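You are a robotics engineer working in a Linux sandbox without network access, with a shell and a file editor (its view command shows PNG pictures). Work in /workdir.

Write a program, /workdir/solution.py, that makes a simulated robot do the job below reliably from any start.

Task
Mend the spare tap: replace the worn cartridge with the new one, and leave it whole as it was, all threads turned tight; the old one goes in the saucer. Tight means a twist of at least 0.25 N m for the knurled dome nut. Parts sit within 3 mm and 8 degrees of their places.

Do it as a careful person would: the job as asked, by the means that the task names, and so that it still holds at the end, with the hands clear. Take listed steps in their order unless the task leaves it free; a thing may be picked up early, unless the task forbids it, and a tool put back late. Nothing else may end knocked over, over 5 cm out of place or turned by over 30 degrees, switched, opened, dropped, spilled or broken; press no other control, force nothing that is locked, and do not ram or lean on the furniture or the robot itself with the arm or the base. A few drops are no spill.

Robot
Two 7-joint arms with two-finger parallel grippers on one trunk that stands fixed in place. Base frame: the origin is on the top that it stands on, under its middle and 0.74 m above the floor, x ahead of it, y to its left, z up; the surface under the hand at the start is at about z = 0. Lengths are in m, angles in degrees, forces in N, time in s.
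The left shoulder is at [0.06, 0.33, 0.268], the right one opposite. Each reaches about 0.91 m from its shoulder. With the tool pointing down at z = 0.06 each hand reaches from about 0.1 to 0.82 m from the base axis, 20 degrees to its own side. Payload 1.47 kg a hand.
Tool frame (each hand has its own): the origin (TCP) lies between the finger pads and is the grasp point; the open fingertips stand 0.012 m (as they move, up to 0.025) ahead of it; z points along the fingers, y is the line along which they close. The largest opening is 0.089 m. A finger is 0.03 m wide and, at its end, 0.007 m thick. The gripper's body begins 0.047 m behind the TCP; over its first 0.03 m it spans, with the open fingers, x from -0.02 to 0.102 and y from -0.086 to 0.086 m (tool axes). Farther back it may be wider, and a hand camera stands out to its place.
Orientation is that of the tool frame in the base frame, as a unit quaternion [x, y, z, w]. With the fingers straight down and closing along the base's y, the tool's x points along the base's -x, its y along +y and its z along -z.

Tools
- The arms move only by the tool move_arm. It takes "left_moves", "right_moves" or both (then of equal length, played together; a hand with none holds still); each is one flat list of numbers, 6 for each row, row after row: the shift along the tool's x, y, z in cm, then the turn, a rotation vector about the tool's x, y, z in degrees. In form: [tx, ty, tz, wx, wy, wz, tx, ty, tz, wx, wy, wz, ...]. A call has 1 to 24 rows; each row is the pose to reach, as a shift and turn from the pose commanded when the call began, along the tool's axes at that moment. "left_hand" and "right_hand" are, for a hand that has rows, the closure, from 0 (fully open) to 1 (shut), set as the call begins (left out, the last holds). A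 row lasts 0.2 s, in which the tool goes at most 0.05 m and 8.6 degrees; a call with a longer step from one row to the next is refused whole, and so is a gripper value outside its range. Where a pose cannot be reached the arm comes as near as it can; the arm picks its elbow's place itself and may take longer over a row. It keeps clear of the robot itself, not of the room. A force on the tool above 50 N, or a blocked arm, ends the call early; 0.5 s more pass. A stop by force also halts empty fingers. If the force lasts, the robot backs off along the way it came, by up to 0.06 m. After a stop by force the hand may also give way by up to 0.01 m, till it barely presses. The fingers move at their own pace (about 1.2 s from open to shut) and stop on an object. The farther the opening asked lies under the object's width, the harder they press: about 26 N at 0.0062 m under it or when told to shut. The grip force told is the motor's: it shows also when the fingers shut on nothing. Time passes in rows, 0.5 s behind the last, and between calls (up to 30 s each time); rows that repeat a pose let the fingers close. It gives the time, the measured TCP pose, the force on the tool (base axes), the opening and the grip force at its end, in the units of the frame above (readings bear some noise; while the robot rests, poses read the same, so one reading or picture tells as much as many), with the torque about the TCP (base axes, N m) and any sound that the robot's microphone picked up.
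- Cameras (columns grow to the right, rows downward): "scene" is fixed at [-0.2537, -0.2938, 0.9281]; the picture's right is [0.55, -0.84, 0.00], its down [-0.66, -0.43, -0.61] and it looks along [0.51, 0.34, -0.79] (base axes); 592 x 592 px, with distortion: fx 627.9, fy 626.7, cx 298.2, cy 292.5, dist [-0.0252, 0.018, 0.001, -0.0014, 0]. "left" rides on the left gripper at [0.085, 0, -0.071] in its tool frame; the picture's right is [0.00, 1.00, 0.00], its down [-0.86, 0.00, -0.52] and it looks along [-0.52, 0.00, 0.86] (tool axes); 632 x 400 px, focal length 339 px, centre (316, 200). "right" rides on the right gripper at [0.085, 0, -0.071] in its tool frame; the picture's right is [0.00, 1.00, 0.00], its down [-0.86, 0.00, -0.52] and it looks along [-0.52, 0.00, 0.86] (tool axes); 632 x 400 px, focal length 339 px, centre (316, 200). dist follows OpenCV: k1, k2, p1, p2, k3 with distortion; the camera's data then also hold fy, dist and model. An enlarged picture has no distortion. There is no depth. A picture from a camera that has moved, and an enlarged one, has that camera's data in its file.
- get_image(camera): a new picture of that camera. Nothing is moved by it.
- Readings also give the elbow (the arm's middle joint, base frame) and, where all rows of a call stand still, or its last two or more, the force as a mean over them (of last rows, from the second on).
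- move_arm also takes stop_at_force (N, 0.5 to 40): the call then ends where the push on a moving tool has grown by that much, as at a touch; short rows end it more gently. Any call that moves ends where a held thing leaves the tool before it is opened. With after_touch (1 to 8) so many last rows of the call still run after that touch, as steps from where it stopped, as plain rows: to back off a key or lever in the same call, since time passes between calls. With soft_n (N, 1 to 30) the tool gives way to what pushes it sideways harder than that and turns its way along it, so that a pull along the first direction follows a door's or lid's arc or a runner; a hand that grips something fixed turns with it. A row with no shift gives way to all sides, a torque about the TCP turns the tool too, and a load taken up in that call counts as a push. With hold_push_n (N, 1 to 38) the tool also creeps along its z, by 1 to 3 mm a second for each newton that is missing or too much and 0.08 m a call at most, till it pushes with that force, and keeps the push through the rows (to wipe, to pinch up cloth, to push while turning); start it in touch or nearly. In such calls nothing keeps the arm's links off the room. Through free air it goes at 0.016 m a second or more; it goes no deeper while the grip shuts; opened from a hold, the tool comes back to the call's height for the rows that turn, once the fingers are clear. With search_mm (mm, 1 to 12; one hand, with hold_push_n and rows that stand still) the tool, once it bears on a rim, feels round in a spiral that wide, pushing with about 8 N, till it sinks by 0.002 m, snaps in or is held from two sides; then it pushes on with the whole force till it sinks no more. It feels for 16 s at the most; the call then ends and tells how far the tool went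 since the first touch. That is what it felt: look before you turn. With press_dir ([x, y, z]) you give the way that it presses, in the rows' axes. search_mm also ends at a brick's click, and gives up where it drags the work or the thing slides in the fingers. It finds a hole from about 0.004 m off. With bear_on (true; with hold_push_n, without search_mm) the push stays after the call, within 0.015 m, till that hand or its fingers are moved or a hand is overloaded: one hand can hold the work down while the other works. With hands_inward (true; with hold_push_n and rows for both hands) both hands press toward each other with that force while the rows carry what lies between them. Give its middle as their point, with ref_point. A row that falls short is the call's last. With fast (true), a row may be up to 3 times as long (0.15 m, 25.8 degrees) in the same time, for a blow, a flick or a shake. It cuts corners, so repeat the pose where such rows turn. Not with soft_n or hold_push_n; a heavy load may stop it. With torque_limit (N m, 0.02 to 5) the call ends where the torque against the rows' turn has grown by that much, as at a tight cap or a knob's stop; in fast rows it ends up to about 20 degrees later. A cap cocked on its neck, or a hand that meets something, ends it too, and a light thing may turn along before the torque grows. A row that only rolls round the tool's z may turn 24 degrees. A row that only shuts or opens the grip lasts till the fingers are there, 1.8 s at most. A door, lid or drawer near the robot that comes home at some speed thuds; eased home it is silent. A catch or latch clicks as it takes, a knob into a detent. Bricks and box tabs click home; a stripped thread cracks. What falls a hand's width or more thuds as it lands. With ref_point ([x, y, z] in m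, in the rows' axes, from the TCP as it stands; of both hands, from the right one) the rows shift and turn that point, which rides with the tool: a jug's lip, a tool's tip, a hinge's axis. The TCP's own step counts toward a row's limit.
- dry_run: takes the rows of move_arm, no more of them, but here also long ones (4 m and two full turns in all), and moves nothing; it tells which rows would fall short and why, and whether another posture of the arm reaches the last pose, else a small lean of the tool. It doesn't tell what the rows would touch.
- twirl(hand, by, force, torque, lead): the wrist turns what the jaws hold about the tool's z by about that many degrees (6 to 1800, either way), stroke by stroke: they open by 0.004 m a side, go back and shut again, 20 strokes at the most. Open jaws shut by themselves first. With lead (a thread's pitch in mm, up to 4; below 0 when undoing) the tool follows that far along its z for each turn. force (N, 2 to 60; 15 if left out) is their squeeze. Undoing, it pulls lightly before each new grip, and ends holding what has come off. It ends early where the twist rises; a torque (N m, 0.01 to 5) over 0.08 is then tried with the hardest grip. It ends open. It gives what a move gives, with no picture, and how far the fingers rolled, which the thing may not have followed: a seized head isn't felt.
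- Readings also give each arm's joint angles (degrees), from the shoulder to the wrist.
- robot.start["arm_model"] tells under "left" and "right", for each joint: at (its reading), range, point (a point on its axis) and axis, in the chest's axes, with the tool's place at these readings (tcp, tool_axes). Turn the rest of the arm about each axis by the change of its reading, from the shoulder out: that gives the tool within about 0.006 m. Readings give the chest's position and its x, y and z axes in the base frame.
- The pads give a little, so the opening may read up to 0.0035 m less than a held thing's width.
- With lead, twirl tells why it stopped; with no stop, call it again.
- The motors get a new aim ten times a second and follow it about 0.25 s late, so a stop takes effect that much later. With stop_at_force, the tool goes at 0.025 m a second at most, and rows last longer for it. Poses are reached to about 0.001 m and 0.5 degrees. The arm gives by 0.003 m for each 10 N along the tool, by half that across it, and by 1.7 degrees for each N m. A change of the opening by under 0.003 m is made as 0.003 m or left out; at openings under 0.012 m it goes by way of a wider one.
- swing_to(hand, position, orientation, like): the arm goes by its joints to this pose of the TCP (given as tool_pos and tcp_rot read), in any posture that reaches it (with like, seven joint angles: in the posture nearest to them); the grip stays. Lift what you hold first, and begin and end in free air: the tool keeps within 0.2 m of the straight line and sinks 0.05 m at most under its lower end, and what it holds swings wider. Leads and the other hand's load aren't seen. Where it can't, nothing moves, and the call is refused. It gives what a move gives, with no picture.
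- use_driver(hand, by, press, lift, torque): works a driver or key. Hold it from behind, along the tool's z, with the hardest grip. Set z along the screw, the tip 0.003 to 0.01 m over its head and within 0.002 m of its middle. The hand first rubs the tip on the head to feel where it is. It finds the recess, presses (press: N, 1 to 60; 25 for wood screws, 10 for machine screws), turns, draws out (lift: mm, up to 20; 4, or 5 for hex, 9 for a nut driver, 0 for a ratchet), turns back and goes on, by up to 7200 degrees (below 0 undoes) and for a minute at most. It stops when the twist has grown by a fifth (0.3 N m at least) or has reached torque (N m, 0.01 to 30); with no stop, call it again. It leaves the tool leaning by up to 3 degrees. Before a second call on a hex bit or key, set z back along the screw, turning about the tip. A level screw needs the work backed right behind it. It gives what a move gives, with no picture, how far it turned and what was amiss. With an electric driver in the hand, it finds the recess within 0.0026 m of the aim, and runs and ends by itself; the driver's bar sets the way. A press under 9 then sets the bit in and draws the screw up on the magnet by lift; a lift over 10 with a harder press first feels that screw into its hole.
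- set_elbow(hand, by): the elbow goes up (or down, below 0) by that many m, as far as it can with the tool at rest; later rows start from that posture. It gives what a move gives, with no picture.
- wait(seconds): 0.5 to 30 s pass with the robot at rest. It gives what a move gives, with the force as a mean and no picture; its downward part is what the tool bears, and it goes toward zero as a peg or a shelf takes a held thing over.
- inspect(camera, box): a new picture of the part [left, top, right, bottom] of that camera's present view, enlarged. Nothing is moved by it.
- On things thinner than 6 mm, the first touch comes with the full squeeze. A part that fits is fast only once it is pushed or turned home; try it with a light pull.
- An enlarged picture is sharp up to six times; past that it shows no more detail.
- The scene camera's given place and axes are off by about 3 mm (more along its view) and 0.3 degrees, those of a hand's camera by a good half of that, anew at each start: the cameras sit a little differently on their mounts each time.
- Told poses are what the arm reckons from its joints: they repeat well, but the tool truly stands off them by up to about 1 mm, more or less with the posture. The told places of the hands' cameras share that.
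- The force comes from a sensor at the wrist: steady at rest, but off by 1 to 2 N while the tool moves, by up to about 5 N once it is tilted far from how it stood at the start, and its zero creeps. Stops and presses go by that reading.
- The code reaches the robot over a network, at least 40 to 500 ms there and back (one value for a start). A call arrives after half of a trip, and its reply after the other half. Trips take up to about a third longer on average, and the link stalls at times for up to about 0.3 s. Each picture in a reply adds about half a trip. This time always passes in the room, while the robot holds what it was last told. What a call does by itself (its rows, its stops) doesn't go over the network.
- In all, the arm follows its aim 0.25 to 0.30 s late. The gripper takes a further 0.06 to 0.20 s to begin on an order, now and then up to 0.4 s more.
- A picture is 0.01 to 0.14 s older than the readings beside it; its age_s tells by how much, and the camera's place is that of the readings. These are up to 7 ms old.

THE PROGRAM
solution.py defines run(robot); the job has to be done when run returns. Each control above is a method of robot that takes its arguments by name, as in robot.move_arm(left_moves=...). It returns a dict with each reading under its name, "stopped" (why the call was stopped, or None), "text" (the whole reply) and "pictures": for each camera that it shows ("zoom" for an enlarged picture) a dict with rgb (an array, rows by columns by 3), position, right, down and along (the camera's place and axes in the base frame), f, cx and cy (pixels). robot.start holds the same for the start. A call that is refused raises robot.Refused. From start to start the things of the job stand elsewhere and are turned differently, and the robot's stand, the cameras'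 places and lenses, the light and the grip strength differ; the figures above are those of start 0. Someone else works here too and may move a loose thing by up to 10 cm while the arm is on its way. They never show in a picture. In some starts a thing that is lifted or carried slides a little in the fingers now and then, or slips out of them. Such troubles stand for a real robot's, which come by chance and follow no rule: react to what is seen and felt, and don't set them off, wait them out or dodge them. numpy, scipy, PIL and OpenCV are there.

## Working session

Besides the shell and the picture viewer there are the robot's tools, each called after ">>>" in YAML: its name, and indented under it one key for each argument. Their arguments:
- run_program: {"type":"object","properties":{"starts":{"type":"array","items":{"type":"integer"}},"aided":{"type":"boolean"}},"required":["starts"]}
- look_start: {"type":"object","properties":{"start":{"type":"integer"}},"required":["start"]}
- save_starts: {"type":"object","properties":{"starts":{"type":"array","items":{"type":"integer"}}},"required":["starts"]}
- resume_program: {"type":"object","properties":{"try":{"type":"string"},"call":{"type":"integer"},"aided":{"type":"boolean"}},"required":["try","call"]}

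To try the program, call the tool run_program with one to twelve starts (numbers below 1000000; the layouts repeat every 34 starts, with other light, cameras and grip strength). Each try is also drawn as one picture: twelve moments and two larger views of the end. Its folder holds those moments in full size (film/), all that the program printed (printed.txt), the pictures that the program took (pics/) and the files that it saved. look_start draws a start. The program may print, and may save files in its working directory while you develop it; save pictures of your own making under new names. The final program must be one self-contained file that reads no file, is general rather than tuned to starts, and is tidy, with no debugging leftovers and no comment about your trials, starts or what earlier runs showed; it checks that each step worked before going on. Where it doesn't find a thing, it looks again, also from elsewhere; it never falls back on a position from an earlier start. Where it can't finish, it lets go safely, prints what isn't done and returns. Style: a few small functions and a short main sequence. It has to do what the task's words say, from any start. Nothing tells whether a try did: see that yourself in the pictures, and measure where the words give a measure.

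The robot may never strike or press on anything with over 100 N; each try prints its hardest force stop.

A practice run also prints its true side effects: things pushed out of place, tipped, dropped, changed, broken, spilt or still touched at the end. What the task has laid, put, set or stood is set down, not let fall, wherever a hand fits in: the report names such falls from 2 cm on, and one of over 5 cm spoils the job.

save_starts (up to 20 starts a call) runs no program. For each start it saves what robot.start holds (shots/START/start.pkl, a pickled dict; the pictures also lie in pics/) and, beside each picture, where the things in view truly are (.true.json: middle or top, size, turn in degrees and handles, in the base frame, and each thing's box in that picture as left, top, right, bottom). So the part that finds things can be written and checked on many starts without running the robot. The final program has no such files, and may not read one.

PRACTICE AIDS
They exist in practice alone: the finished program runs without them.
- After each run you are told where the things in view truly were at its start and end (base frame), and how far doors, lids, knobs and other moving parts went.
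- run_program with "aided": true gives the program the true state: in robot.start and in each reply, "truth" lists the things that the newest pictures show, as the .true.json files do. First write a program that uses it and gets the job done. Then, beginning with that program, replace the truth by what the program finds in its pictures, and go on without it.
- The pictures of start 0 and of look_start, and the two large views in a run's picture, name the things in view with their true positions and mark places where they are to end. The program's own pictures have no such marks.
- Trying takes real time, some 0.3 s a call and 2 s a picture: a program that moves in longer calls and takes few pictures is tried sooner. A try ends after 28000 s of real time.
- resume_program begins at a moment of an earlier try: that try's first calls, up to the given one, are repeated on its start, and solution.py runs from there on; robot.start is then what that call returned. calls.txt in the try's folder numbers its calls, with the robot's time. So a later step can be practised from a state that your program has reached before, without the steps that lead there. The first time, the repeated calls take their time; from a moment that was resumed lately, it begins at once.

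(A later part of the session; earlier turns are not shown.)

>>> resume_program:
  try: "runs/044_start541"
  call: 441

```text
start 541: the program crashed; ended at 690 s after 4 calls; force stops 1, the hardest at 50 N; side effects: none; picture: runs/047_start541/film.png
truly, at the start (base frame, m): new cartridge middle [0.18, 0.292, 0.033], turned -117.0 degrees; knurled dome nut middle [0.08, 0.17, 0.128], turned 90.0 degrees; tap handle middle [0.08, 0.135, 0.165], turned 90.0 degrees; scrap tray top [0.06, 0.46, 0.004], turned 90.0 degrees
truly, at the end (base frame, m): new cartridge middle [0.081, 0.17, 0.129], turned 93.0 degrees; knurled dome nut middle [0.08, 0.17, 0.128], turned -84.0 degrees; tap handle middle [0.159, 0.158, 0.021], turned 133.0 degrees; worn cartridge middle [0.056, 0.458, 0.037], turned -107.0 degrees; scrap tray top [0.06, 0.46, 0.004], turned 90.0 degrees; leaflet middle [-0.221, 0.203, 0.133], turned 98.0 degrees; saucer middle [0.06, 0.46, 0.012], turned 90.0 degrees
open 689.5 [0.0807, 0.1681, 0.1472] 0.0683 [73.5, 10.6, 14.7, 118.5, -3.5, 50.6, -27.9] [0.0, 0.3, 0.8] None ["right joints allow a turn about the tool's z of: [0.0, -150.0]", 'stops so far: 1, the hardest at 50 N']
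right hand would fall short: row 1 (row 1: the arm would meet the other arm; short by 0.085 m and 0.0 degrees; another posture of the arm reaches the last pose)
rows 690.4 [0.0809, 0.1681, 0.1483] 0.0683 [73.5, 10.5, 14.7, 118.5, -3.5, 50.7, -27.9] [-0.2, 0.4, 0.7] None ['right hand out of reach, approached as far as the arm can: row 1 (row 1: the arm would meet the other arm; short by 0.016 m and 0.0 degrees)', "right joints allow a turn about the tool's z of: [0.0, -150.0]", 'stops so far: 1, the hardest at 50 N']
Traceback (most recent call last):
  File "solution.py", line 12, in run
    r = robot.swing_to(hand="right", position=(p + (0, 0, 0.04)).tolist(), orientation=list(r["right_tcp_rot"]), like=list(r["right_joint angles"]))
Refused: it found no way there; nothing moved
```

```bash
cd /workdir && cp dev/v7/solution.py solution.py
```

```text
(no output)
```

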